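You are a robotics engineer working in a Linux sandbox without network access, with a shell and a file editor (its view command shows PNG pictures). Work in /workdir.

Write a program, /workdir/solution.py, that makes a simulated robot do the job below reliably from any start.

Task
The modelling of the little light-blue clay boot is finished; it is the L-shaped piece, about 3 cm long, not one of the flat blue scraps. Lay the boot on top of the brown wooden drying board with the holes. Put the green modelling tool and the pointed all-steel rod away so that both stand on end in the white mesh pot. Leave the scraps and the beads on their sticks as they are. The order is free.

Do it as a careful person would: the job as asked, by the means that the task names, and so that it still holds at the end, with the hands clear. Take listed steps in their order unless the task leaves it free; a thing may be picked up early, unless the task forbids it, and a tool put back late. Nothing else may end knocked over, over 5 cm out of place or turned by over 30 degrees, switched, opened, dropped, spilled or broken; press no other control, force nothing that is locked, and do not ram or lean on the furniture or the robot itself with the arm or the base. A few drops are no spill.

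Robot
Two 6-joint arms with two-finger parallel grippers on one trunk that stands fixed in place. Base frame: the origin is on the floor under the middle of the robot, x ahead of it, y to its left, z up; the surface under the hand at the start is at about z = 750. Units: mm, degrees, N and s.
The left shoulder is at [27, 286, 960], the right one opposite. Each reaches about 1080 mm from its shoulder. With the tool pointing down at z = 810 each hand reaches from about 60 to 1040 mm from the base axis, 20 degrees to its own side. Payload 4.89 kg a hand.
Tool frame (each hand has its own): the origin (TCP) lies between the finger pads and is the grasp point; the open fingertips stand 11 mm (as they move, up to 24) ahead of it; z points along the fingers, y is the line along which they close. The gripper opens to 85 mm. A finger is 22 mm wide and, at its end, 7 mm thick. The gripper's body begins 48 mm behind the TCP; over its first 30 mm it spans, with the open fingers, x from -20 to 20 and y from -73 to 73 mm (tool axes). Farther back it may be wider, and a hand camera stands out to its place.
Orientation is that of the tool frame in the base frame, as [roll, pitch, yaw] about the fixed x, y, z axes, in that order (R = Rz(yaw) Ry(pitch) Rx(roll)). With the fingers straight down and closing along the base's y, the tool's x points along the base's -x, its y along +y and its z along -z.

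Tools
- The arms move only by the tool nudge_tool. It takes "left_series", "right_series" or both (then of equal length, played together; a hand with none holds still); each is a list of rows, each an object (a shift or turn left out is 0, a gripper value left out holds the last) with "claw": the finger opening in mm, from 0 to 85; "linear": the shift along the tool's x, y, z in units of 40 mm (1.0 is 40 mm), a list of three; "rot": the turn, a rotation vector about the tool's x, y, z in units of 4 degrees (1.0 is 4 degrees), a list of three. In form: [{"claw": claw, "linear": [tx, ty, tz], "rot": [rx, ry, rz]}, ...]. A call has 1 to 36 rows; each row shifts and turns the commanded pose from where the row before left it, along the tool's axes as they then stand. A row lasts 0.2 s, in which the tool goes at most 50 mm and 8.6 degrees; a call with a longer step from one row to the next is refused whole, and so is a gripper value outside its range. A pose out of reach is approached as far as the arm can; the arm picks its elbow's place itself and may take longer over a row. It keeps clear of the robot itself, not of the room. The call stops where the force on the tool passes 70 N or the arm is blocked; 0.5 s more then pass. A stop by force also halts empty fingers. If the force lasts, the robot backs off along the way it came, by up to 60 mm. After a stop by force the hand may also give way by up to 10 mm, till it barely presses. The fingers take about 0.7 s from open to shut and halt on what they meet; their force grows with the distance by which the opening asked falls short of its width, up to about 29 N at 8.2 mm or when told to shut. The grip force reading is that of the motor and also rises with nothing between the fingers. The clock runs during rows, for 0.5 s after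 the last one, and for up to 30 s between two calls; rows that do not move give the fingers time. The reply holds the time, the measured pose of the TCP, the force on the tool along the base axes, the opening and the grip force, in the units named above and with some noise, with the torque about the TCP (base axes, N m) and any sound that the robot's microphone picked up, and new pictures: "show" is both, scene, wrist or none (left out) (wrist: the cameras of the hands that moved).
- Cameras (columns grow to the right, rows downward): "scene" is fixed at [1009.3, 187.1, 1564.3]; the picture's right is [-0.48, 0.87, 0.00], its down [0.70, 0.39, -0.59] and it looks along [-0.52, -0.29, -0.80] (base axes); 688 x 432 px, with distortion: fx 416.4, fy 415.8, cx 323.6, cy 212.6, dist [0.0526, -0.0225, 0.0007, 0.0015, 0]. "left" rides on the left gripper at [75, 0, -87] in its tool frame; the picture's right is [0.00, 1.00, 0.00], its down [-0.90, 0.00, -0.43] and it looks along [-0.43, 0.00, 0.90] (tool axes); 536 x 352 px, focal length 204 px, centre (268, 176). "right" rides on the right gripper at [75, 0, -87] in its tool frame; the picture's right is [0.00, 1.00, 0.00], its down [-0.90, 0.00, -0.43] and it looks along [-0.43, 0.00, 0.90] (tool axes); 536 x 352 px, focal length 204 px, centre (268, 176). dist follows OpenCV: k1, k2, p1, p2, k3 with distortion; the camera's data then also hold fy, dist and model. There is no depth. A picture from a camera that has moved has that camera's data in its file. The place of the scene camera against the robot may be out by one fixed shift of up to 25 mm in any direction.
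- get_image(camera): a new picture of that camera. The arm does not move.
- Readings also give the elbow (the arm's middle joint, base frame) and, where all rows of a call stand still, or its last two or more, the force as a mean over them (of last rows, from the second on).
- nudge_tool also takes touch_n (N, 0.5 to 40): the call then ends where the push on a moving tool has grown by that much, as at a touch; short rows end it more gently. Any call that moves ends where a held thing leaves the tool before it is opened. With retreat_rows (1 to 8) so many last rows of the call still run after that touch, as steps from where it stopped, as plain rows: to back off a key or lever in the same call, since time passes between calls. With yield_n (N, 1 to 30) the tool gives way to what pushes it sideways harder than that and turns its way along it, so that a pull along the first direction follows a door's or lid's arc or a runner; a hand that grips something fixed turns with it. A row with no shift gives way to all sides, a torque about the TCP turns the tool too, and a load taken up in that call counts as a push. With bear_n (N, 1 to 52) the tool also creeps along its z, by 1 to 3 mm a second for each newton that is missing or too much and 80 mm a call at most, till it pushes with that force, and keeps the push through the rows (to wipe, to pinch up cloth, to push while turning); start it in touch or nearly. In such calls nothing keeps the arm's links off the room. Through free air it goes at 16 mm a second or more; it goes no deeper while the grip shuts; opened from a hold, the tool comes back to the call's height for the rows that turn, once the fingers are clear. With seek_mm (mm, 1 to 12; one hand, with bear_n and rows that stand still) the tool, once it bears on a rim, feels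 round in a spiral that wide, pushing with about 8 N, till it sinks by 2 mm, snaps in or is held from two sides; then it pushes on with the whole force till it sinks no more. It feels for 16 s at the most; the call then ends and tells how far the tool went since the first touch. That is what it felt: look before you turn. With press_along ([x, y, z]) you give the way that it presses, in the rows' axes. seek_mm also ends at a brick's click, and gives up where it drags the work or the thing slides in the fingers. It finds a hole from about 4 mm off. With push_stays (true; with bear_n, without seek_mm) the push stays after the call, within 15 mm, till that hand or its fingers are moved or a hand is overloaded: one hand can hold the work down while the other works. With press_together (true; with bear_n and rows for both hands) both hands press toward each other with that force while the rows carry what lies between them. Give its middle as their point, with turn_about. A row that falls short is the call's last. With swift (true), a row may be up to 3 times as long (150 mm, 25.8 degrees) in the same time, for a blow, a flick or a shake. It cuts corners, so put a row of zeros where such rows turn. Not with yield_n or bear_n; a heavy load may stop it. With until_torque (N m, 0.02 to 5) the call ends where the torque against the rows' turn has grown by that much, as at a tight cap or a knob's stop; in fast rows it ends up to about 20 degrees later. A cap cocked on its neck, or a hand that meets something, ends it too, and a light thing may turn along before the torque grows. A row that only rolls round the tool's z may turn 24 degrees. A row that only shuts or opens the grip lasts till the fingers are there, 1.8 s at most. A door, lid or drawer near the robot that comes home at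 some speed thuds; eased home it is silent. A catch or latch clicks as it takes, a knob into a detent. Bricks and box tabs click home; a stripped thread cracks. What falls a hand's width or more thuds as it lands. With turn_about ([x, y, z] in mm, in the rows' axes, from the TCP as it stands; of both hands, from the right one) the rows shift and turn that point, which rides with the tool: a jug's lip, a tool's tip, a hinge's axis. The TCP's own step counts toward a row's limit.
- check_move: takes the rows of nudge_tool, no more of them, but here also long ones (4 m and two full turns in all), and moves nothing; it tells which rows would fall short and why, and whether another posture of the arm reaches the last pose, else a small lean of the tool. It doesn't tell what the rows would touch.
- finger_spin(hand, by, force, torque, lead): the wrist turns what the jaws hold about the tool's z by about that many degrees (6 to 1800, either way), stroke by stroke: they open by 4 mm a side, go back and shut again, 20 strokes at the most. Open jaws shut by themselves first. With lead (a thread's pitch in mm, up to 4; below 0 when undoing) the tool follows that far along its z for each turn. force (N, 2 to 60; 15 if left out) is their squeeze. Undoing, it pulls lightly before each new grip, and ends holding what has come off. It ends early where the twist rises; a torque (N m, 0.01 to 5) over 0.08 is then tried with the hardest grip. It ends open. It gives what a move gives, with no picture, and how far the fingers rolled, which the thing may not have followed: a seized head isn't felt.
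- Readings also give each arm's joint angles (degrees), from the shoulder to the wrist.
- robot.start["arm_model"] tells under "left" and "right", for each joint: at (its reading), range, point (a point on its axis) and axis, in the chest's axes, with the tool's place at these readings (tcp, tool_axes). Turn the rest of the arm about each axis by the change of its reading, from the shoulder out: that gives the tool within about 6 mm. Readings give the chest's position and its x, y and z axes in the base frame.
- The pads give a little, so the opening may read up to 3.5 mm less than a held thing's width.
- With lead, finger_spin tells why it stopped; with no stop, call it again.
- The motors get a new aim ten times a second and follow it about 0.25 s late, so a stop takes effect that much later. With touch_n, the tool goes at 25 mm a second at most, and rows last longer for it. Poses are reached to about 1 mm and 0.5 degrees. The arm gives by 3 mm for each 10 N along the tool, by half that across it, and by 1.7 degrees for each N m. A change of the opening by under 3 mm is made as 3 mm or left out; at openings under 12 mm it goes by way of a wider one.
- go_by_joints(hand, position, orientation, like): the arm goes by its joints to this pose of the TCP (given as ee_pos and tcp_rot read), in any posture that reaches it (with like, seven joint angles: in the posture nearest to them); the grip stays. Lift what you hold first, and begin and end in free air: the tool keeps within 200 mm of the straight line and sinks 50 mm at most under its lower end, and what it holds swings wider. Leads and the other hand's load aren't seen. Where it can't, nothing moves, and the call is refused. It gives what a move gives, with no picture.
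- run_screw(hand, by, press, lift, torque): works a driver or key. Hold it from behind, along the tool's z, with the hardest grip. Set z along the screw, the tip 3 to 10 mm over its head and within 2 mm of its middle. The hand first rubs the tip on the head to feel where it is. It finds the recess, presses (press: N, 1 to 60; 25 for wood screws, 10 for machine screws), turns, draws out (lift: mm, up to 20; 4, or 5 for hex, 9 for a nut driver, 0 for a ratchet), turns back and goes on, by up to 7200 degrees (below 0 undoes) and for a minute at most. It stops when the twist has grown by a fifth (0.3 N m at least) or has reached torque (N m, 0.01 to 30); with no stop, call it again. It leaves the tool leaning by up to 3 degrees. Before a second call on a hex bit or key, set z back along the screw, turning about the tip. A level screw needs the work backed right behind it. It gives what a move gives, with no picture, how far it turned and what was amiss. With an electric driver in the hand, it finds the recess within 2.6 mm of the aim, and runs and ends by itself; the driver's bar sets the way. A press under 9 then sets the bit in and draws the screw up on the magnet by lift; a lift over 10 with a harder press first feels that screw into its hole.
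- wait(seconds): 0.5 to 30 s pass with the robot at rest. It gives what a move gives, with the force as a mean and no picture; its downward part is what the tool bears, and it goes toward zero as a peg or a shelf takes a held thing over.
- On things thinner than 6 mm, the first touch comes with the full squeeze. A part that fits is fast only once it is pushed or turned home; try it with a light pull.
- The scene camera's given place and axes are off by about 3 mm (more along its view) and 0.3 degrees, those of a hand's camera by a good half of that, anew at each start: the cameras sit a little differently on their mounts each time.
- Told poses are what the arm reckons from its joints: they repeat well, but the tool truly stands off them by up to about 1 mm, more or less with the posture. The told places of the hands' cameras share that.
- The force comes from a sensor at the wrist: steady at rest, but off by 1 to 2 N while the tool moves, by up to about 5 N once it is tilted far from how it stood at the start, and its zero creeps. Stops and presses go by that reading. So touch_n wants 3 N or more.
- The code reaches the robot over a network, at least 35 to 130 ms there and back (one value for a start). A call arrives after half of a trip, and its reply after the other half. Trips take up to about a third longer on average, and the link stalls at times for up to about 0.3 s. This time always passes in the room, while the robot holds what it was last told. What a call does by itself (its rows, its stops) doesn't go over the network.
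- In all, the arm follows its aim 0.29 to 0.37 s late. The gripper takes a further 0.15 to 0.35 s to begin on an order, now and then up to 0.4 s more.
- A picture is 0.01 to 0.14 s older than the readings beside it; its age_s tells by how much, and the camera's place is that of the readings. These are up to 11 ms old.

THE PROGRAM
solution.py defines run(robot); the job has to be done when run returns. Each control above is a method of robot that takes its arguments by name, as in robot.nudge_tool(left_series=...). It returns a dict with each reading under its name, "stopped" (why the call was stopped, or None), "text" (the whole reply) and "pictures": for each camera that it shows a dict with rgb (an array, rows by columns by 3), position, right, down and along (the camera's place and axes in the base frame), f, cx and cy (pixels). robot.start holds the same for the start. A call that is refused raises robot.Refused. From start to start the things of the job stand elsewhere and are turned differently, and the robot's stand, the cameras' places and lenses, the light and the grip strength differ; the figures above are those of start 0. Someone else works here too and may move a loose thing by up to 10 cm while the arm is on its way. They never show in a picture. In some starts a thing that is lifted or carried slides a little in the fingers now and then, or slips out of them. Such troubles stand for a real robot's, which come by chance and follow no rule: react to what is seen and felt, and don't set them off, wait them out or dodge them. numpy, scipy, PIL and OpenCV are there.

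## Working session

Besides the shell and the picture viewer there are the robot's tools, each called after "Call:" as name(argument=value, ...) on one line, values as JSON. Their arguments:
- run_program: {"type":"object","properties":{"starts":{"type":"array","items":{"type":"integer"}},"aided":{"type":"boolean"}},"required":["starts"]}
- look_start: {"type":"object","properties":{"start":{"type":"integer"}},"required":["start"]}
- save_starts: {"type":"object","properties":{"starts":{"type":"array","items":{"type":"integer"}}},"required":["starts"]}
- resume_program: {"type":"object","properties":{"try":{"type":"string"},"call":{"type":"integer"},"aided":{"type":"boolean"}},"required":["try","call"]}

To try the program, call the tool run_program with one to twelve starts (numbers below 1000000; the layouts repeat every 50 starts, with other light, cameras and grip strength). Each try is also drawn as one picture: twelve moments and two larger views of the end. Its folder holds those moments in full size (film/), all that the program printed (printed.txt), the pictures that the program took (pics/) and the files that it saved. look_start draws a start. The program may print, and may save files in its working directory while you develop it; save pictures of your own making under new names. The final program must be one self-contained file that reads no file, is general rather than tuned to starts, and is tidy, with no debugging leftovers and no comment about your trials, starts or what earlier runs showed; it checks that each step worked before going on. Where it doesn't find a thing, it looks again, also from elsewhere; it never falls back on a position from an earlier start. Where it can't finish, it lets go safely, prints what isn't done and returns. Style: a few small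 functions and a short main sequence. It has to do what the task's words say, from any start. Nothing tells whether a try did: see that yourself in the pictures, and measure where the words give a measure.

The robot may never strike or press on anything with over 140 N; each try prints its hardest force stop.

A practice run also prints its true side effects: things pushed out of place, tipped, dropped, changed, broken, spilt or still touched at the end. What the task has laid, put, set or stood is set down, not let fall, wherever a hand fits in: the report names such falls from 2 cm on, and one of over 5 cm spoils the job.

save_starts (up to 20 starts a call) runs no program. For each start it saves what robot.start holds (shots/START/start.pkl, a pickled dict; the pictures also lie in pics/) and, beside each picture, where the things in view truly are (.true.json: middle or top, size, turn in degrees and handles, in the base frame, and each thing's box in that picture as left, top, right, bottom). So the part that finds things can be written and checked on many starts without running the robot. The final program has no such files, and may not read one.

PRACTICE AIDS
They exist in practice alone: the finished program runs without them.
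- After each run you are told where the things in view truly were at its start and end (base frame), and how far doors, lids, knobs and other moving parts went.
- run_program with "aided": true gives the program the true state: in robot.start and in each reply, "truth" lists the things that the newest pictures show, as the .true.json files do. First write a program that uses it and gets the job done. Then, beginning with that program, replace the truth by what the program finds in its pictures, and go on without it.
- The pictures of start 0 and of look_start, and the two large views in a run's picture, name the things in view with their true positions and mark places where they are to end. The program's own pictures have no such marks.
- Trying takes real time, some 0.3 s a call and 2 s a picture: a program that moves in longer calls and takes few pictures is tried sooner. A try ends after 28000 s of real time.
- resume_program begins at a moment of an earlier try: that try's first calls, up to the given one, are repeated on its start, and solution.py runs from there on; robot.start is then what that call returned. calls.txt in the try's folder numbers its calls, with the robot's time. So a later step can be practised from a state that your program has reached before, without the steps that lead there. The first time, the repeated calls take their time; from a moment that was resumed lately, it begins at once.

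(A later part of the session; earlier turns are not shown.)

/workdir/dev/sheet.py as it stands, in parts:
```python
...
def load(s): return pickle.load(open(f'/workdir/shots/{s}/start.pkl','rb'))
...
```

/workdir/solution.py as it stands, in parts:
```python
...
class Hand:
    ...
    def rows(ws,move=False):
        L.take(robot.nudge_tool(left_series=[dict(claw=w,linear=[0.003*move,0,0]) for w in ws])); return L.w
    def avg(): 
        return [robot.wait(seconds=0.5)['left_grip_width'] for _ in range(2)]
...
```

```bash
cd /workdir; ls; ls dev runs; cat dev/v1.py
```

```text
dev
pics
runs
shots
solution.py
start0
dev:
geo.py
kin.py
lib0.py
m.png
mont.py
scene0.png
scene1.png
scene2.png
scene3.png
scene4.png
sheet.py
v1.py
w.png
z.png

runs:
003_start0
004_start0
005_start0
006_start0
007_start1
007_start12
007_start15
007_start2
007_start24
007_start8
008_start1
009_start8
import numpy as np, pickle, cv2
from scipy.spatial.transform import Rotation as Rot
UP=np.array([0,0,1.])
def heading(az): return np.array([np.cos(np.radians(az)),np.sin(np.radians(az)),0])
def pose(az,tilt=0):
    t=np.radians(tilt); c=heading(az)
    z=np.sin(t)*c-np.cos(t)*UP; x=np.cos(t)*c+np.sin(t)*UP
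    return np.c_[x,np.cross(z,x),z]
def at(p,z): return np.array([p[0],p[1],z],float)
LOG=[]; T={}; F=open('trace.txt','w')
KEY=('creased clay boot','wooden drying board','green modelling tool','steel detail rod','pot')
def note(rep):
    for t in rep.get('truth',[]):
        if t['name'] in KEY:
            o=T.get(t['name']); c=lambda t:np.array(t.get('centre',t.get('top')))
            if o is None or np.abs(c(o)-c(t)).max()>2: print('     truth',t['name'],c(t),t.get('yaw'),t.get('tilt'),file=F)
        T[t['name']]=t
class Hand:
    def __init__(s,robot,side):
        s.r=robot; s.side=side; s.sign=1 if side=='left' else -1; s.take(robot.start)
    def take(s,rep):
        s.rep=rep; s.p=np.array(rep[s.side+'_ee_pos']); s.R=Rot.from_euler('xyz',rep[s.side+'_tcp_rot'],degrees=True).as_matrix()
        s.w=rep[s.side+'_grip_width']; note(rep)
    def go(s,p,R=None,claw=None,step=35,turn=6,tag='',**kw):
        p=np.array(p,float); R=s.R if R is None else R
        rv=Rot.from_matrix(s.R.T@R).as_rotvec()
        n=int(np.ceil(max(np.linalg.norm(p-s.p)/step,np.degrees(np.linalg.norm(rv))/turn,1)))
        rows=[]
        for i in range(n):
            Ri=s.R@Rot.from_rotvec(rv*i/n).as_matrix()
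            rows.append(dict(linear=(Ri.T@(p-s.p)/n/40).tolist(),rot=(np.degrees(rv)/n/4).tolist()))
        if claw is not None: rows[0]['claw']=claw
        rep=s.r.nudge_tool(**{s.side+'_series':rows},**kw); s.take(rep); s.say(tag,p)
        return rep
    def say(s,tag,p=None):
        r=s.rep;h=s.side
        extra=[l for l in r['text'].split('\n') if not l.startswith(('left','right','chest','t:','stopped'))]
        print(tag,h,'t',r['t'],'p',s.p,'err',None if p is None else (s.p-p).round(1),'F',r[h+'_ft_force'],'w',s.w,'g',r[h+'_gripper_force'],(r['stopped'] or '')[:110],extra or '',file=F,flush=True)
    def grip(s,w,tag='grip',n=1):
        s.take(s.r.nudge_tool(**{s.side+'_series':[dict(claw=w)]*n})); s.say(tag)
    def look(s,tag,cam=None):
        rep=s.r.get_image(camera=cam or s.side); note(rep)
        LOG.append((tag,rep))
        return rep['pictures'][cam or s.side]
def project(pic,P):
    d=np.asarray(P,float)-pic['position']; z=d@pic['along']
    return np.stack([pic['cx']+pic['f']*(d@pic['right'])/z,pic['cy']+pic['f']*(d@pic['down'])/z],-1)
BOOT=np.array([(-5.5,-5),(3,-4.5),(17,-5.7),(18,5.2),(3,5.2),(1,7.5),(-1.5,14.5),(-5.5,19.5),(-8.5,15),(-7,3)])*[1,-1]
def boot_pose(pic,c,res=0.4):
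    a=np.arange(-50,50,res); X,Y=np.meshgrid(c[0]+a,c[1]+a)
    uv=(project(pic,np.dstack([X,Y,np.full_like(X,758)]))-0.5).astype(np.float32)
    im=cv2.remap(pic['rgb'],uv[...,0],uv[...,1],cv2.INTER_LINEAR).astype(np.float32)+8
    b=np.log(im[...,2]/im[...,0]); m=np.clip((b-np.median(b)-0.13)/0.06,-1,1)
    best=(-9,)
    for yaw in range(0,360,2):
        h=heading(yaw)[:2]; P=BOOT@np.array([h,[-h[1],h[0]]])/res+65
        k=np.zeros((131,131),np.uint8); cv2.fillPoly(k,[np.round(P*16).astype(np.int32)],1,shift=4)
        ring=cv2.dilate(k,np.ones((13,13)))-k
        sc=cv2.filter2D(m,-1,(k/k.sum()-ring/ring.sum()).astype(np.float32)/2)
        i,j=np.unravel_index(sc.argmax(),sc.shape)
        if sc[i,j]>best[0]: best=(sc[i,j],np.array([X[i,j],Y[i,j],758]),yaw)
    print('   boot fit',best,T['creased clay boot'],file=F)
    return best[1:]
def work(robot):
    L,R=Hand(robot,'left'),Hand(robot,'right')
    b0=np.array(T['creased clay boot']['centre']); mat=b0+[12,-21,0]; line=mat[0]-25
    def home(h,**k): h.go([400,-330 if h is R else 200,1050],pose(180,12),tag='home',claw=85,**k)
    for h in (R,L): h.go([400,h.p[1],h.p[2]],tag='back')
    for h in (R,L): home(h); h.look('survey')
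    pot=lambda:np.array(T['pot']['top'])
    H=L if pot()[1]>-30 else R; O=R if H is L else L
    O.go([400,O.sign*480,1050],tag='park')
    for name,off,lat in (('steel detail rod',42,13),('green modelling tool',38,-10)):
      for attempt in range(3):
        H.go([mat[0]-70,mat[1]-30,950],pose(180,-5),claw=85,tag='overview'); H.look('overview '+name)
        for _ in range(3):
            t=T[name]; az=180+(t['yaw']+90)%180-90; c=heading(az); g=np.array(t['centre'])+off*c
            H.go(at(g+15*c,835),pose(az),claw=60,tag='near'); H.look('near '+name)
            if np.abs(np.array(T[name]['centre'])-t['centre']).max()<3: break
        H.go(at(g,800),claw=26,tag='low')
        H.go(at(g,783),step=10,tag='lower')
        H.go(at(g,770),touch_n=3,step=2,tag='touch')
        H.go(H.p+[0,0,1.0],step=2,tag='back'); H.grip(0)
        H.go(at(g,805),step=10,tag='lift'); H.look('lifted '+name)
        if H.w<2: H.go(at(g,900)); continue
        H.go(at(g,950),tag='lift')
        for _ in range(2):
            p=pot(); az=180+H.sign*max(20,np.degrees(np.arccos(min(1,(line-p[0]-20)/235)))); c=heading(az)
            H.go(at(p-95*c,960),pose(az),tag='potlook'); H.look('potlook '+name)
            if np.abs(pot()-p).max()<3: break
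        if H.w<2: continue
        M=pose(az,74); tip=np.array([-(74+off),0,21.]); goal=p-14*c+lat*M[:,1]
        H.go(at(goal,895)-M@tip,M,tag='overpot'); H.look('overpot '+name)
        if H.w<2: H.go(at(p-95*c,960),pose(az)); continue
        H.go(at(goal,780)-M@tip,M,step=15,tag='in',touch_n=5)
        H.go(at(goal,735)-M@tip,M,step=3,tag='down',touch_n=3); H.look('in '+name)
        H.grip(45)
        H.go(H.p-40*M[:,2]+[0,0,70],tag='away')
        H.go(at(p-95*c,970),pose(az),claw=85,tag='up'); H.look('after '+name)
        if T[name]['centre'][2]>790: break
    if H is R: R.go([400,-480,1050],pose(180),tag='park')
    L.go([mat[0]-50,mat[1]+130,950],pose(180,-5),claw=85,tag='overview'); L.look('overview boot')
    for attempt,w in enumerate((10.2,9.6,9.0)):
        for _ in range(3):
            b=np.array(T['creased clay boot']['centre'])
            if L.p[2]>900: L.go([min(b[0],line),b[1],815],pose(210),claw=60,tag='near')
            L.go(at(b-10*heading(210),810),pose(210),claw=60,tag='near'); pic=L.look('near boot')
            if np.abs(np.array(T['creased clay boot']['centre'])-b).max()<3: break
        o,yaw=boot_pose(pic,b); g=o+16*heading(yaw)
        L.go(at(g,795),pose(yaw+180),claw=22,tag='over'); pic=L.look('over boot')
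        o,yaw=boot_pose(pic,b); g=o+16*heading(yaw)
        L.go(at(g,779),pose(yaw+180),step=6,tag='down'); L.look('at boot')
        L.grip(w); L.go(at(g,815),step=8,tag='up'); L.look('lifted boot')
        if T['creased clay boot']['centre'][2]>780: break
        L.grip(60)
    t=T['wooden drying board']; u=heading(t['yaw']); v=heading(t['yaw']+90); g=np.array(t['centre'])+49*u-23*v
    L.go(at([L.p[0],g[1]],815),step=20,tag='carry'); L.look('carry boot')
    t=T['wooden drying board']; u=heading(t['yaw']); v=heading(t['yaw']+90); g=np.array(t['centre'])+49*u-23*v
    L.go(at(g,815),pose(t['yaw']-40),step=20,tag='carry'); L.look('overboard')
    L.go(at(g,804.3),step=3,tag='down',touch_n=3)
    L.grip(24); L.go(at(g,835),step=10); L.go(at(g+40*L.R[:,0],835),claw=70); L.look('laid')
    L.go([line-20,g[1]+20,835]); L.go([line-20,g[1]+20,950],pose(180,-5),claw=85); L.look('end')
def run(robot):
    try: work(robot)
    finally: pickle.dump(LOG,open('log.pkl','wb')); F.close()
```

```bash
cd /workdir; cat dev/geo.py dev/mont.py dev/sheet.py dev/kin.py; cat solution.py
```

```text
import numpy as np, cv2
def project(pic,P):
    d=np.asarray(P,float)-pic['position']; z=d@pic['along']
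    x=d@pic['right']/z; y=d@pic['down']/z
    if 'dist' in pic:
        k1,k2,p1,p2,k3=pic['dist']; r=x*x+y*y; g=1+k1*r+k2*r*r+k3*r**3
        x,y=x*g+2*p1*x*y+p2*(r+2*x*x),y*g+p1*(r+2*y*y)+2*p2*x*y
    return np.stack([pic['cx']+pic['f']*x,pic['cy']+pic.get('fy',pic['f'])*y],-1)
def ortho(pic,c,half,z,res):
    a=np.arange(-half,half,res); X,Y=np.meshgrid(c[0]+a,c[1]+a,indexing='ij')
    uv=(project(pic,np.dstack([X,Y,np.full_like(X,z)]))-0.5).astype(np.float32)
    return cv2.remap(pic['rgb'],uv[...,0],uv[...,1],cv2.INTER_CUBIC)
import sys,pickle,cv2,numpy as np
def mont(ims,cols,out,names=None,size=None):
    h,w=size or ims[0].shape[:2]; L=[]
    for i,im in enumerate(ims):
        im=cv2.resize(im,(w,h),interpolation=cv2.INTER_AREA if im.shape[0]>h else cv2.INTER_CUBIC).copy()
        if im.ndim==2: im=cv2.cvtColor(im,cv2.COLOR_GRAY2BGR)
        if names: cv2.putText(im,str(names[i]),(4,16),0,0.5,(0,0,255),1,cv2.LINE_AA)
        L.append(im)
    while len(L)%cols: L.append(np.zeros_like(L[0]))
    cv2.imwrite(out,np.vstack([np.hstack(L[i:i+cols]) for i in range(0,len(L),cols)]))
if __name__=='__main__':
    log=pickle.load(open(sys.argv[1],'rb')); idx=[int(i) for i in sys.argv[2].split(',')]
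    mont([list(log[i][1]['pictures'].values())[0]['rgb'][:,:,::-1] for i in idx],3,'/workdir/dev/m.png',[f'{i} {log[i][0]}' for i in idx])
import pickle,cv2,numpy as np,sys,json
def load(s): return pickle.load(open(f'/workdir/shots/{s}/start.pkl','rb'))
def truth(s):
    T={}
    for c in('scene','left','right'):
        for t in json.load(open(f'/workdir/shots/{s}/pics/000_{c}.true.json'))['things']: T.setdefault(t['name'],t)
    return T
if __name__=='__main__':
    for k in range(5):
        ims=[]
        for s in range(k*6,k*6+6):
            im=load(s)['pictures']['scene']['rgb'][:,:,::-1].copy()
            cv2.putText(im,str(s),(5,25),0,0.9,(0,0,255),2); ims.append(im)
        cv2.imwrite(f'/workdir/dev/scene{k}.png',np.vstack([np.hstack(ims[i:i+2]) for i in (0,2,4)]))
    for s in range(30):
        T=truth(s); d=load(s)
        def f(n):
            t=T.get(n)
            if not t: return n+' none'
            return f"{t['centre']} {t.get('yaw','')}"
        print(s,'boot',f('creased clay boot'),'board',f('wooden drying board'),'green',f('green modelling tool'),'rod',f('steel detail rod'),'pot',f('brush pot'))
    for s in range(30):
        T=truth(s); d=load(s)
        print(s,'tab',f('white tablet'),'lamp',f('lamp head'),'bowl',f('bead bowl'),'off',f('pointed clay offcut'),d['left_ee_pos'],d['right_ee_pos'],d['pictures']['scene']['position'])
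    print(set(n for s in range(30) for n in truth(s)))
import numpy as np, sys
from scipy.spatial.transform import Rotation as Rot
sys.path.insert(0,'/workdir/dev')
from sheet import load,truth
class Kin:
    def __init__(s,start,hand):
        m=start['arm_model'][hand]; C=np.array(start['chest axes']).T; c=np.array(start['chest position'])
        idx=[0,1,3,4,5,6]
        s.q0=np.array(m['at'])[idx]; s.rng=np.array(m['range'])[idx]
        s.pt=np.array(m['point'])[idx]@C.T+c; s.ax=np.array(m['axis'])[idx]@C.T
        s.ax/=np.linalg.norm(s.ax,axis=1)[:,None]
        s.tcp=C@np.array(m['tcp'])+c; s.R=C@np.array(m['tool_axes']).T
    def fk(s,q):
        R=np.eye(3); t=np.zeros(3); P=[];A=[]
        for i in range(6):
            P.append(R@s.pt[i]+t); A.append(R@s.ax[i])
            r=Rot.from_rotvec(s.ax[i]*np.radians(q[i]-s.q0[i])).as_matrix()
            t=t+R@(s.pt[i]-r@s.pt[i]); R=R@r
        return R@s.tcp+t,R@s.R,np.array(P),np.array(A)
    def ik(s,p,R,q):
        q=np.array(q,float)
        for _ in range(30):
            t,M,P,A=s.fk(q)
            e=np.r_[(p-t)/300,Rot.from_matrix(R@M.T).as_rotvec()]
            if np.abs(e).max()<1e-4: return q,True
            J=np.vstack([np.cross(A,t-P).T/300,A.T])
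            q+=np.degrees(np.clip(np.linalg.solve(J.T@J+1e-4*np.eye(6),J.T@e),-.3,.3))
        return q,False
def pose(az,tilt):
    """az: direction of the camera side; tilt: fingers lean toward the camera side"""
    a,t=np.radians([az,tilt]); c=np.array([np.cos(a),np.sin(a),0]); Z=np.array([0,0,1.])
    z=np.sin(t)*c-np.cos(t)*Z; x=np.cos(t)*c+np.sin(t)*Z
    return np.c_[x,np.cross(z,x),z]
if __name__=='__main__':
    np.set_printoptions(precision=0,suppress=True,linewidth=200)
    st=load(0)
    for hand in('right','left'):
        k=Kin(st,hand)
        for name,p,az,t in [('rod',[660,-145,778],216,0),('green',[600,-100,778],216,0),('boot',[703,-28,778],240,0),('board',[775,60,803],180,0)]:
            q,ok=k.ik(np.array(p),pose(az,t),k.q0); print(hand,name,ok,q,k.fk(q)[2][2:].tolist().__repr__()[:0],*k.fk(q)[2][2:])
    for hand in('right','left'):
      k=Kin(st,hand)
      for pot in [(318,-569),(450,-480),(290,-306),(473,-247),(288,-81),(254,37),(495,143),(403,287)]:
        print(hand,pot)
        for az in (60,90,120,150,210,240,270,300):
            q=k.q0; good=True; mn=180
            p0=k.tcp; p1=np.array([*pot,880.])
            for u in np.linspace(0,1,25):
                q,ok=k.ik(p0+(p1-p0)*u,pose(180+(az-180)*u,70*u),q); good&=ok and (q>k.rng[:,0]).all() and (q<k.rng[:,1]).all(); mn=min(mn,abs(q[4]),180-abs(q[4]))
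            print('   ',az,good,int(mn),q,*k.fk(q)[2][2:])
import numpy as np, pickle, cv2
from scipy.spatial.transform import Rotation as Rot
UP=np.array([0,0,1.])
def heading(az): return np.array([np.cos(np.radians(az)),np.sin(np.radians(az)),0])
def pose(az,tilt=0):
    t=np.radians(tilt); c=heading(az)
    z=np.sin(t)*c-np.cos(t)*UP; x=np.cos(t)*c+np.sin(t)*UP
    return np.c_[x,np.cross(z,x),z]
def at(p,z): return np.array([p[0],p[1],z],float)
LOG=[]; T={}; F=open('trace.txt','w')
KEY=('creased clay boot','wooden drying board','green modelling tool','steel detail rod','pot')
def note(rep):
    for t in rep.get('truth',[]):
        if t['name'] in KEY:
            o=T.get(t['name']); c=lambda t:np.array(t.get('centre',t.get('top')))
            if o is None or np.abs(c(o)-c(t)).max()>2: print('     truth',t['name'],c(t),t.get('yaw'),t.get('tilt'),file=F)
        T[t['name']]=t
class Hand:
    def __init__(s,robot,side):
        s.r=robot; s.side=side; s.sign=1 if side=='left' else -1; s.take(robot.start)
    def take(s,rep):
        s.rep=rep; s.p=np.array(rep[s.side+'_ee_pos']); s.R=Rot.from_euler('xyz',rep[s.side+'_tcp_rot'],degrees=True).as_matrix()
        s.w=rep[s.side+'_grip_width']; note(rep)
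    def go(s,p,R=None,claw=None,step=35,turn=6,tag='',**kw):
        p=np.array(p,float); R=s.R if R is None else R
        rv=Rot.from_matrix(s.R.T@R).as_rotvec()
        n=int(np.ceil(max(np.linalg.norm(p-s.p)/step,np.degrees(np.linalg.norm(rv))/turn,1)))
        rows=[]
        for i in range(n):
            Ri=s.R@Rot.from_rotvec(rv*i/n).as_matrix()
            rows.append(dict(linear=(Ri.T@(p-s.p)/n/40).tolist(),rot=(np.degrees(rv)/n/4).tolist()))
        if claw is not None: rows[0]['claw']=claw
        rep=s.r.nudge_tool(**{s.side+'_series':rows},**kw); s.take(rep); s.say(tag,p)
        return rep
    def say(s,tag,p=None):
        r=s.rep;h=s.side
        extra=[l for l in r['text'].split('\n') if not l.startswith(('left','right','chest','t:','stopped'))]
        print(tag,h,'t',r['t'],'p',s.p,'err',None if p is None else (s.p-p).round(1),'F',r[h+'_ft_force'],'w',s.w,'g',r[h+'_gripper_force'],(r['stopped'] or '')[:110],extra or '',file=F,flush=True)
    def grip(s,w,tag='grip',n=1):
        s.take(s.r.nudge_tool(**{s.side+'_series':[dict(claw=w)]*n})); s.say(tag)
    def look(s,tag,cam=None):
        rep=s.r.get_image(camera=cam or s.side); note(rep)
        LOG.append((tag,rep))
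        return rep['pictures'][cam or s.side]
def project(pic,P):
    d=np.asarray(P,float)-pic['position']; z=d@pic['along']
    return np.stack([pic['cx']+pic['f']*(d@pic['right'])/z,pic['cy']+pic['f']*(d@pic['down'])/z],-1)
BOOT=np.array([(-5.5,-5),(3,-4.5),(17,-5.7),(18,5.2),(3,5.2),(1,7.5),(-1.5,14.5),(-5.5,19.5),(-8.5,15),(-7,3)])*[1,-1]
def boot_pose(pic,c,res=0.4):
    a=np.arange(-50,50,res); X,Y=np.meshgrid(c[0]+a,c[1]+a)
    uv=(project(pic,np.dstack([X,Y,np.full_like(X,758)]))-0.5).astype(np.float32)
    im=cv2.remap(pic['rgb'],uv[...,0],uv[...,1],cv2.INTER_LINEAR).astype(np.float32)+8
    b=np.log(im[...,2]/im[...,0]); m=np.clip((b-np.median(b)-0.13)/0.06,-1,1)
    best=(-9,)
    for yaw in range(0,360,2):
        h=heading(yaw)[:2]; P=BOOT@np.array([h,[-h[1],h[0]]])/res+65
        k=np.zeros((131,131),np.uint8); cv2.fillPoly(k,[np.round(P*16).astype(np.int32)],1,shift=4)
        ring=cv2.dilate(k,np.ones((13,13)))-k
        sc=cv2.filter2D(m,-1,(k/k.sum()-ring/ring.sum()).astype(np.float32)/2)
        i,j=np.unravel_index(sc.argmax(),sc.shape)
        if sc[i,j]>best[0]: best=(sc[i,j],np.array([X[i,j],Y[i,j],758]),yaw)
    print('   boot fit',best,T['creased clay boot'],file=F)
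    return best[1:]
def work(robot):
    L,R=Hand(robot,'left'),Hand(robot,'right')
    for h in (R,L): h.go([400,h.p[1],h.p[2]],tag='back')
    out=open('grip.txt','w')
    def rows(ws,move=False):
        L.take(robot.nudge_tool(left_series=[dict(claw=w,linear=[0.003*move,0,0]) for w in ws])); return L.w
    def avg(): 
        return [robot.wait(seconds=0.5)['left_grip_width'] for _ in range(2)]
    for a in (22,16,13):
        r=[]
        for i in range(7):
            rows([30]); rows([a]); w=rows([9]); r.append([w]+avg())
        print('from',a,r,file=out)
    for a in (85,70,55,40,30,22):
        r=[]
        for i in range(3):
            rows([a]); w=rows([9],True); r.append([w]+avg()[:1])
        print('moving from',a,r,file=out)
    r=[]
    for i in range(6):
        rows([22]); w=rows(np.linspace(21,9,13).tolist(),True); r.append([w]+avg()[:1])
    print('ramp',r,file=out)
    r=[]
    for w in (10,9.5,9,8.5,8,9):
        r.append((w,rows([w])))
    print('small',r,file=out)
    out.close()
def run(robot):
    try: work(robot)
    finally: pickle.dump(LOG,open('log.pkl','wb')); F.close()
```

```bash
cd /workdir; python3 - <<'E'
import pickle
log=pickle.load(open('runs/007_start1/log.pkl','rb'))
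for i,(t,r) in enumerate(log): print(i,t,end=' | ')
E
python3 dev/mont.py runs/007_start1/log.pkl 0,1,2,3,5,8,16,17,18
```

```text
0 survey | 1 survey | 2 overview steel detail rod | 3 near steel detail rod | 4 lifted steel detail rod | 5 potlook steel detail rod | 6 overpot steel detail rod | 7 in steel detail rod | 8 after steel detail rod | 9 overview green modelling tool | 10 near green modelling tool | 11 lifted green modelling tool | 12 potlook green modelling tool | 13 overpot green modelling tool | 14 in green modelling tool | 15 after green modelling tool | 16 overview boot | 17 near boot | 18 over boot | 19 at boot | 20 lifted boot | 21 near boot | 22 over boot | 23 at boot | 24 lifted boot | 25 near boot | 26 over boot | 27 at boot | 28 lifted boot | 29 carry boot | 30 overboard | 31 laid | 32 end | 
```

View /workdir/dev/m.png

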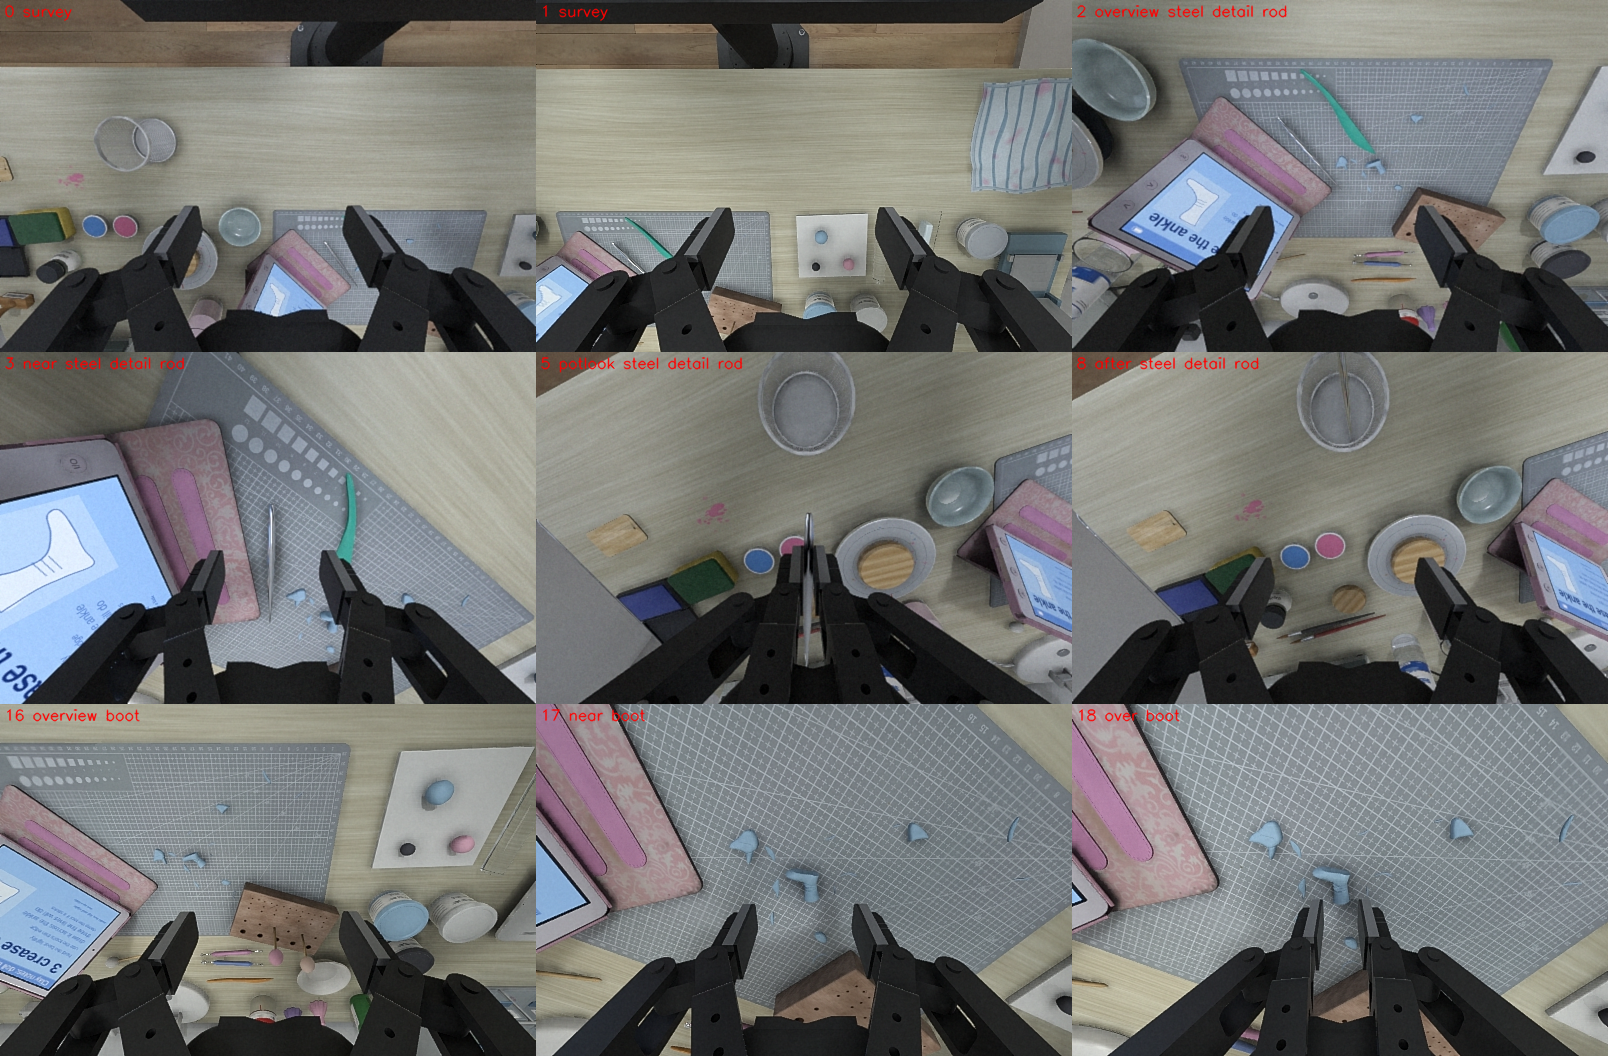

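View /workdir/start0/pics/000_scene.png

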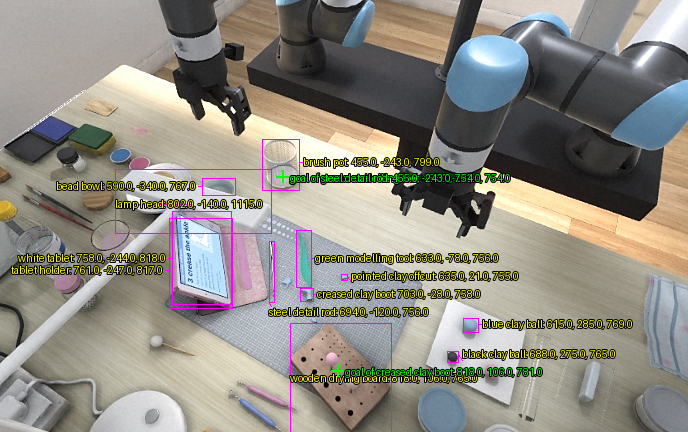

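```bash
cd /workdir; cat runs/009_start8/grip.txt; grep -h -A3 -E "^grip left" runs/007_start*/trace.txt | grep -E "^grip|creased" | cut -c1-150 | tail -50
```

```text
from 22 [[10.1, 10.1, 10.1], [10.1, 10.1, 10.1], [10.1, 10.1, 10.1], [10.1, 10.1, 10.1], [7.9, 7.9, 7.9], [7.9, 7.9, 7.9], [8.4, 8.4, 8.4]]
from 16 [[8.9, 8.9, 8.9], [9.6, 9.6, 9.6], [9.6, 9.6, 9.6], [8.9, 8.9, 8.9], [10.1, 10.1, 10.1], [10.1, 10.1, 10.1], [7.9, 7.9, 7.9]]
from 13 [[7.9, 7.9, 7.9], [8.4, 8.4, 8.4], [8.9, 8.9, 8.9], [9.6, 9.6, 9.6], [9.6, 9.6, 9.6], [9.1, 9.1, 9.1], [8.4, 8.4, 8.4]]
moving from 85 [[8.9, 8.9], [9.6, 9.6], [9.6, 9.6]]
moving from 70 [[8.9, 8.9], [9.1, 9.1], [9.6, 9.6]]
moving from 55 [[9.1, 9.1], [9.6, 9.6], [9.6, 9.6]]
moving from 40 [[9.1, 9.1], [7.9, 7.9], [8.4, 8.4]]
moving from 30 [[8.4, 8.4], [9.1, 9.1], [7.9, 7.9]]
moving from 22 [[8.4, 8.4], [8.9, 8.9], [10.1, 10.1]]
ramp [[9.6, 9.6], [8.9, 8.9], [7.9, 7.9], [9.6, 9.6], [9.6, 9.6], [8.9, 8.9]]
small [(10, 8.9), (9.5, 8.9), (9, 8.9), (8.5, 8.9), (8, 8.9), (9, 8.9)]
grip left t 99.2 p [665.1 -64.2 779.1] err None F [-1.0, 0.8, 0.4] w 10.5 g 0.0  
grip left t 102.8 p [664.8 -63.9 814.4] err None F [0.3, 0.3, 0.7] w 59.7 g 0.1  
   boot fit (np.float32(0.77599126), array([651.4, -73.6, 758. ]), 34) {'name': 'creased clay boot', 'centre': [653.0, -78.0, 758.0], 'corners': [[657
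grip left t 109.7 p [665.  -64.6 778.9] err None F [-0.3, 0.2, -0.1] w 9.7 g 0.0  
     truth creased clay boot [650. -77. 758.] None None
grip left t 113.4 p [664.6 -63.7 814.7] err None F [-0.4, 0.5, -0.1] w 59.7 g 0.0  
   boot fit (np.float32(0.59416175), array([650.4, -71.4, 758. ]), 34) {'name': 'creased clay boot', 'centre': [650.0, -77.0, 758.0], 'corners': [[655
grip left t 120.3 p [664.  -62.1 779.2] err None F [-1.1, -0.3, -0.2] w 9.7 g 0.0  
grip left t 124.0 p [664.4 -62.3 815.2] err None F [-0.4, 0.1, 0.1] w 59.9 g 0.0  
grip left t 130.3 p [730.9  17.2 803.8] err None F [-0.6, 0.0, -0.2] w 24.0 g 0.1  
grip left t 21.6 p [ 660.2 -144.5  778.1] err None F [-0.1, 0.1, 0.5] w 7.3 g 19.5  
grip left t 93.5 p [614.  -13.9 778.8] err None F [0.0, -0.3, 0.6] w 10.4 g 0.1  
grip left t 96.8 p [613.8 -13.8 814.7] err None F [-0.2, -0.4, 0.0] w 60.0 g 0.0  
   boot fit (np.float32(0.7144244), array([599.6, -24.4, 758. ]), 46) {'name': 'creased clay boot', 'centre': [602.0, -30.0, 758.0], 'corners': [[609.
grip left t 103.2 p [610.7 -12.8 779.3] err None F [-0.2, 0.0, 0.4] w 9.6 g 0.0  
grip left t 106.9 p [610.  -13.5 814.5] err None F [0.1, -0.2, -0.3] w 60.3 g 0.0  
   boot fit (np.float32(0.7142677), array([599.2, -23.8, 758. ]), 46) {'name': 'creased clay boot', 'centre': [602.0, -29.0, 758.0], 'corners': [[609.
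grip left t 113.6 p [610.4 -12.8 778.3] err None F [-0.1, -0.5, 0.6] w 8.7 g 0.1  
     truth creased clay boot [601. -29. 794.] None None
     truth creased clay boot [601.  50. 793.] None None
grip left t 121.4 p [681.   66.3 804.1] err None F [0.1, -0.5, -0.1] w 24.1 g 0.1  
grip left t 95.5 p [664.7 -14.8 779.2] err None F [0.3, -0.1, 0.7] w 10.5 g 0.1  
grip left t 99.2 p [664.1 -14.5 814.8] err None F [0.1, -0.1, 0.2] w 60.3 g 0.0  
   boot fit (np.float32(0.80677444), array([649.2, -23.2, 758. ]), 40) {'name': 'creased clay boot', 'centre': [652.0, -28.0, 758.0], 'corners': [[658
grip left t 105.9 p [661.4 -14.1 778.6] err None F [-0.1, 0.0, 0.6] w 9.3 g 0.1  
     truth creased clay boot [652. -27. 795.] None None
     truth creased clay boot [652.  53. 794.] None None
grip left t 113.6 p [730.2  66.7 804.6] err None F [0.1, -0.2, 0.6] w 24.3 g 0.0  
grip left t 97.4 p [665.  -64.  778.8] err None F [0.4, -0.2, 0.6] w 10.3 g 0.0  
grip left t 100.9 p [664.5 -63.7 814.5] err None F [-0.1, -0.1, -0.3] w 60.7 g 0.1  
   boot fit (np.float32(0.7461007), array([650.2, -72. , 758. ]), 36) {'name': 'creased clay boot', 'centre': [653.0, -78.0, 758.0], 'corners': [[657.
grip left t 107.7 p [663.8 -62.6 779.2] err None F [-0.1, 0.0, 0.5] w 9.6 g 0.0  
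     truth creased clay boot [649. -76. 758.] None None
grip left t 111.2 p [663.8 -62.5 815.3] err None F [0.1, 0.0, -0.1] w 60.0 g 0.1  
   boot fit (np.float32(0.56201583), array([649. , -68.4, 758. ]), 28) {'name': 'creased clay boot', 'centre': [649.0, -76.0, 758.0], 'corners': [[655
grip left t 118.1 p [665.  -63.  778.8] err None F [-0.2, -0.6, 0.2] w 10.1 g 0.0  
grip left t 121.6 p [664.1 -61.6 815.2] err None F [0.2, -0.2, -0.5] w 60.5 g 0.1  
grip left t 128.1 p [731.2  16.6 803.9] err None F [-0.1, -0.1, -0.1] w 24.5 g 0.1  
```

```bash
cd /workdir; python3 - <<'E'
src=open('solution.py').read()
a=src.index("    def avg():"); b=src.index("    out.close()")
new='''    for ask in (8.6,8.8,9.0,9.2,9.4,9.6,10,11,12.5,16):
        r=[]
        for i in range(10):
            w0=rows([22]); w=rows([ask]); r.append((w0,w))
        print(ask,' '.join(f'{a}>{b}' for a,b in r),file=out)
    r=[]
    for i in range(10):
        rows([22]); r.append(rows([9]*4))
    print('x4',r,file=out)
    print(L.rep['text'],file=out)
'''
open('solution.py','w').write(src[:a]+new+src[b:])
E
```

```text
(no output)
```

Call:
run_program(starts=[8,2])

```text
start 8: the program ran to its end; ended at 305 s after 222 calls; force stops 0; side effects: none; picture: runs/010_start8/film.png
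truly, at the start (base frame, mm): creased clay boot middle [653.0, -78.0, 758.0]; wooden drying board middle [768.0, 56.0, 765.0], turned -108.0 degrees; green modelling tool middle [583.0, -128.0, 756.0], turned 37.0 degrees; pot top [473.0, -247.0, 754.0], turned -90.0 degrees; steel detail rod middle [644.0, -170.0, 756.0], turned 36.0 degrees; tablet next key middle [657.0, -368.0, 852.0], slid to -0.0 (shut 0.0, open 1.0); lamp head middle [752.0, -190.0, 1115.0], turned to 15.0 degrees (shut 0.0, open 30.0); tablet back key middle [645.0, -356.0, 827.0], slid to -0.0 (shut 0.0, open 1.0); white tablet middle [708.0, -294.0, 818.0], turned -136.0 degrees; tablet holder middle [711.0, -297.0, 817.0], turned to 0.1 degrees (shut 0.0, open -45.0); lid middle [850.0, -570.0, 960.0], turned -90.0 degrees; tablet case stand middle [724.0, -311.0, 794.0], turned to 0.0 degrees (shut 0.0, open -40.0); tablet power key middle [627.0, -337.0, 787.0], slid to -0.0 (shut 0.0, open 1.0); large display base middle [600.0, -510.0, 802.0], turned -90.0 degrees; rinse glass middle [765.0, -475.0, 792.0], turned -90.0 degrees; bead jar lid middle [880.0, -465.0, 834.0], turned -90.0 degrees
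truly, at the end (base frame, mm): creased clay boot middle [653.0, -78.0, 758.0]; wooden drying board middle [768.0, 56.0, 765.0], turned -108.0 degrees; green modelling tool middle [583.0, -128.0, 756.0], turned 37.0 degrees; pot top [473.0, -247.0, 754.0], turned -90.0 degrees; steel detail rod middle [644.0, -170.0, 756.0], turned 36.0 degrees; brush pot middle [473.0, -247.0, 799.0], turned -90.0 degrees; bead bowl middle [540.0, -390.0, 767.0], turned -90.0 degrees; tablet next key middle [657.0, -368.0, 852.0], slid to -0.0 (shut 0.0, open 1.0); tablet back key middle [645.0, -356.0, 827.0], slid to -0.0 (shut 0.0, open 1.0); large display base middle [600.0, -510.0, 802.0], turned -90.0 degrees; tablet power key middle [627.0, -337.0, 787.0], slid to -0.0 (shut 0.0, open 1.0); blue clay ball middle [565.0, 235.0, 769.0]; turntable plate middle [600.0, -510.0, 791.0], turned to -0.0 degrees (shut 0.0, open 360.0); modelling turntable middle [600.0, -510.0, 766.0], turned -90.0 degrees; white work tile middle [595.0, 260.0, 753.0], turned -88.0 degrees; pointed clay offcut middle [585.0, -29.0, 755.0]
truly, parts that move: tablet next key slides from 0 (shut) to 1 (open) mm: -0 at the start, -0 to -0 on the way, -0 at the end; lamp head turns from 0 (shut) to 30 (open) degrees: 15 at the start, 15 to 15 on the way, 15 at the end; tablet back key slides from 0 (shut) to 1 (open) mm: -0 at the start, -0 to -0 on the way, -0 at the end; tablet holder turns from 0 (shut) to -45 (open) degrees: 0.1 at the start, 0.1 to 0.1 on the way, 0.1 at the end; tablet case stand turns from 0 (shut) to -40 (open) degrees: 0 at the start, 0 to 0 on the way, 0 at the end; tablet power key slides from 0 (shut) to 1 (open) mm: -0 at the start, -0 to -0 on the way, -0 at the end; turntable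 plate turns from 0 (shut) to 360 (open) degrees: -0 at the start, -0 to -0 on the way, -0 at the end

start 2: the program ran to its end; ended at 296 s after 222 calls; force stops 0; side effects: none; picture: runs/010_start2/film.png
truly, at the start (base frame, mm): creased clay boot middle [603.0, -28.0, 758.0]; wooden drying board middle [718.0, 106.0, 765.0], turned -108.0 degrees; green modelling tool middle [533.0, -78.0, 756.0], turned 37.0 degrees; pot top [288.0, -81.0, 754.0], turned -22.0 degrees; steel detail rod middle [594.0, -120.0, 756.0], turned 36.0 degrees; tablet next key middle [607.0, -318.0, 852.0], slid to -0.0 (shut 0.0, open 1.0); lamp head middle [702.0, -140.0, 1115.0], turned to 15.0 degrees (shut 0.0, open 30.0); tablet back key middle [595.0, -306.0, 827.0], slid to -0.0 (shut 0.0, open 1.0); blue clay ball middle [515.0, 285.0, 769.0]; white tablet middle [658.0, -244.0, 818.0], turned -136.0 degrees; tablet holder middle [661.0, -247.0, 817.0], turned to 0.1 degrees (shut 0.0, open -45.0); black clay ball middle [588.0, 275.0, 765.0]; lid middle [800.0, -520.0, 960.0], turned -90.0 degrees; tablet case stand middle [674.0, -261.0, 794.0], turned to 0.0 degrees (shut 0.0, open -40.0); white work tile middle [545.0, 310.0, 753.0], turned -88.0 degrees; pink clay ball middle [580.0, 345.0, 768.0]
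truly, at the end (base frame, mm): creased clay boot middle [603.0, -28.0, 758.0]; wooden drying board middle [718.0, 106.0, 765.0], turned -108.0 degrees; green modelling tool middle [533.0, -78.0, 756.0], turned 37.0 degrees; pot top [288.0, -81.0, 754.0], turned -22.0 degrees; steel detail rod middle [594.0, -120.0, 756.0], turned 36.0 degrees; blue clay ball middle [515.0, 285.0, 769.0]; tablet next key middle [607.0, -318.0, 852.0], slid to -0.0 (shut 0.0, open 1.0); tablet back key middle [595.0, -306.0, 827.0], slid to -0.0 (shut 0.0, open 1.0); bead bowl middle [490.0, -340.0, 767.0], turned -90.0 degrees; white work tile middle [545.0, 310.0, 753.0], turned -88.0 degrees; black clay ball middle [588.0, 275.0, 765.0]; large display base middle [550.0, -460.0, 802.0], turned -90.0 degrees; turntable plate middle [550.0, -460.0, 791.0], turned to -0.0 degrees (shut 0.0, open 360.0); pink clay ball middle [580.0, 345.0, 768.0]; pointed clay offcut middle [535.0, 21.0, 755.0]; clear clay roller middle [545.0, 413.0, 762.0], turned -89.0 degrees
truly, parts that move: tablet next key slides from 0 (shut) to 1 (open) mm: -0 at the start, -0 to -0 on the way, -0 at the end; lamp head turns from 0 (shut) to 30 (open) degrees: 15 at the start, 15 to 15 on the way, 15 at the end; tablet back key slides from 0 (shut) to 1 (open) mm: -0 at the start, -0 to -0 on the way, -0 at the end; tablet holder turns from 0 (shut) to -45 (open) degrees: 0.1 at the start, 0.1 to 0.1 on the way, 0.1 at the end; tablet case stand turns from 0 (shut) to -40 (open) degrees: 0 at the start, 0 to 0 on the way, 0 at the end; turntable plate turns from 0 (shut) to 360 (open) degrees: -0 at the start, -0 to -0 on the way, -0 at the end
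```

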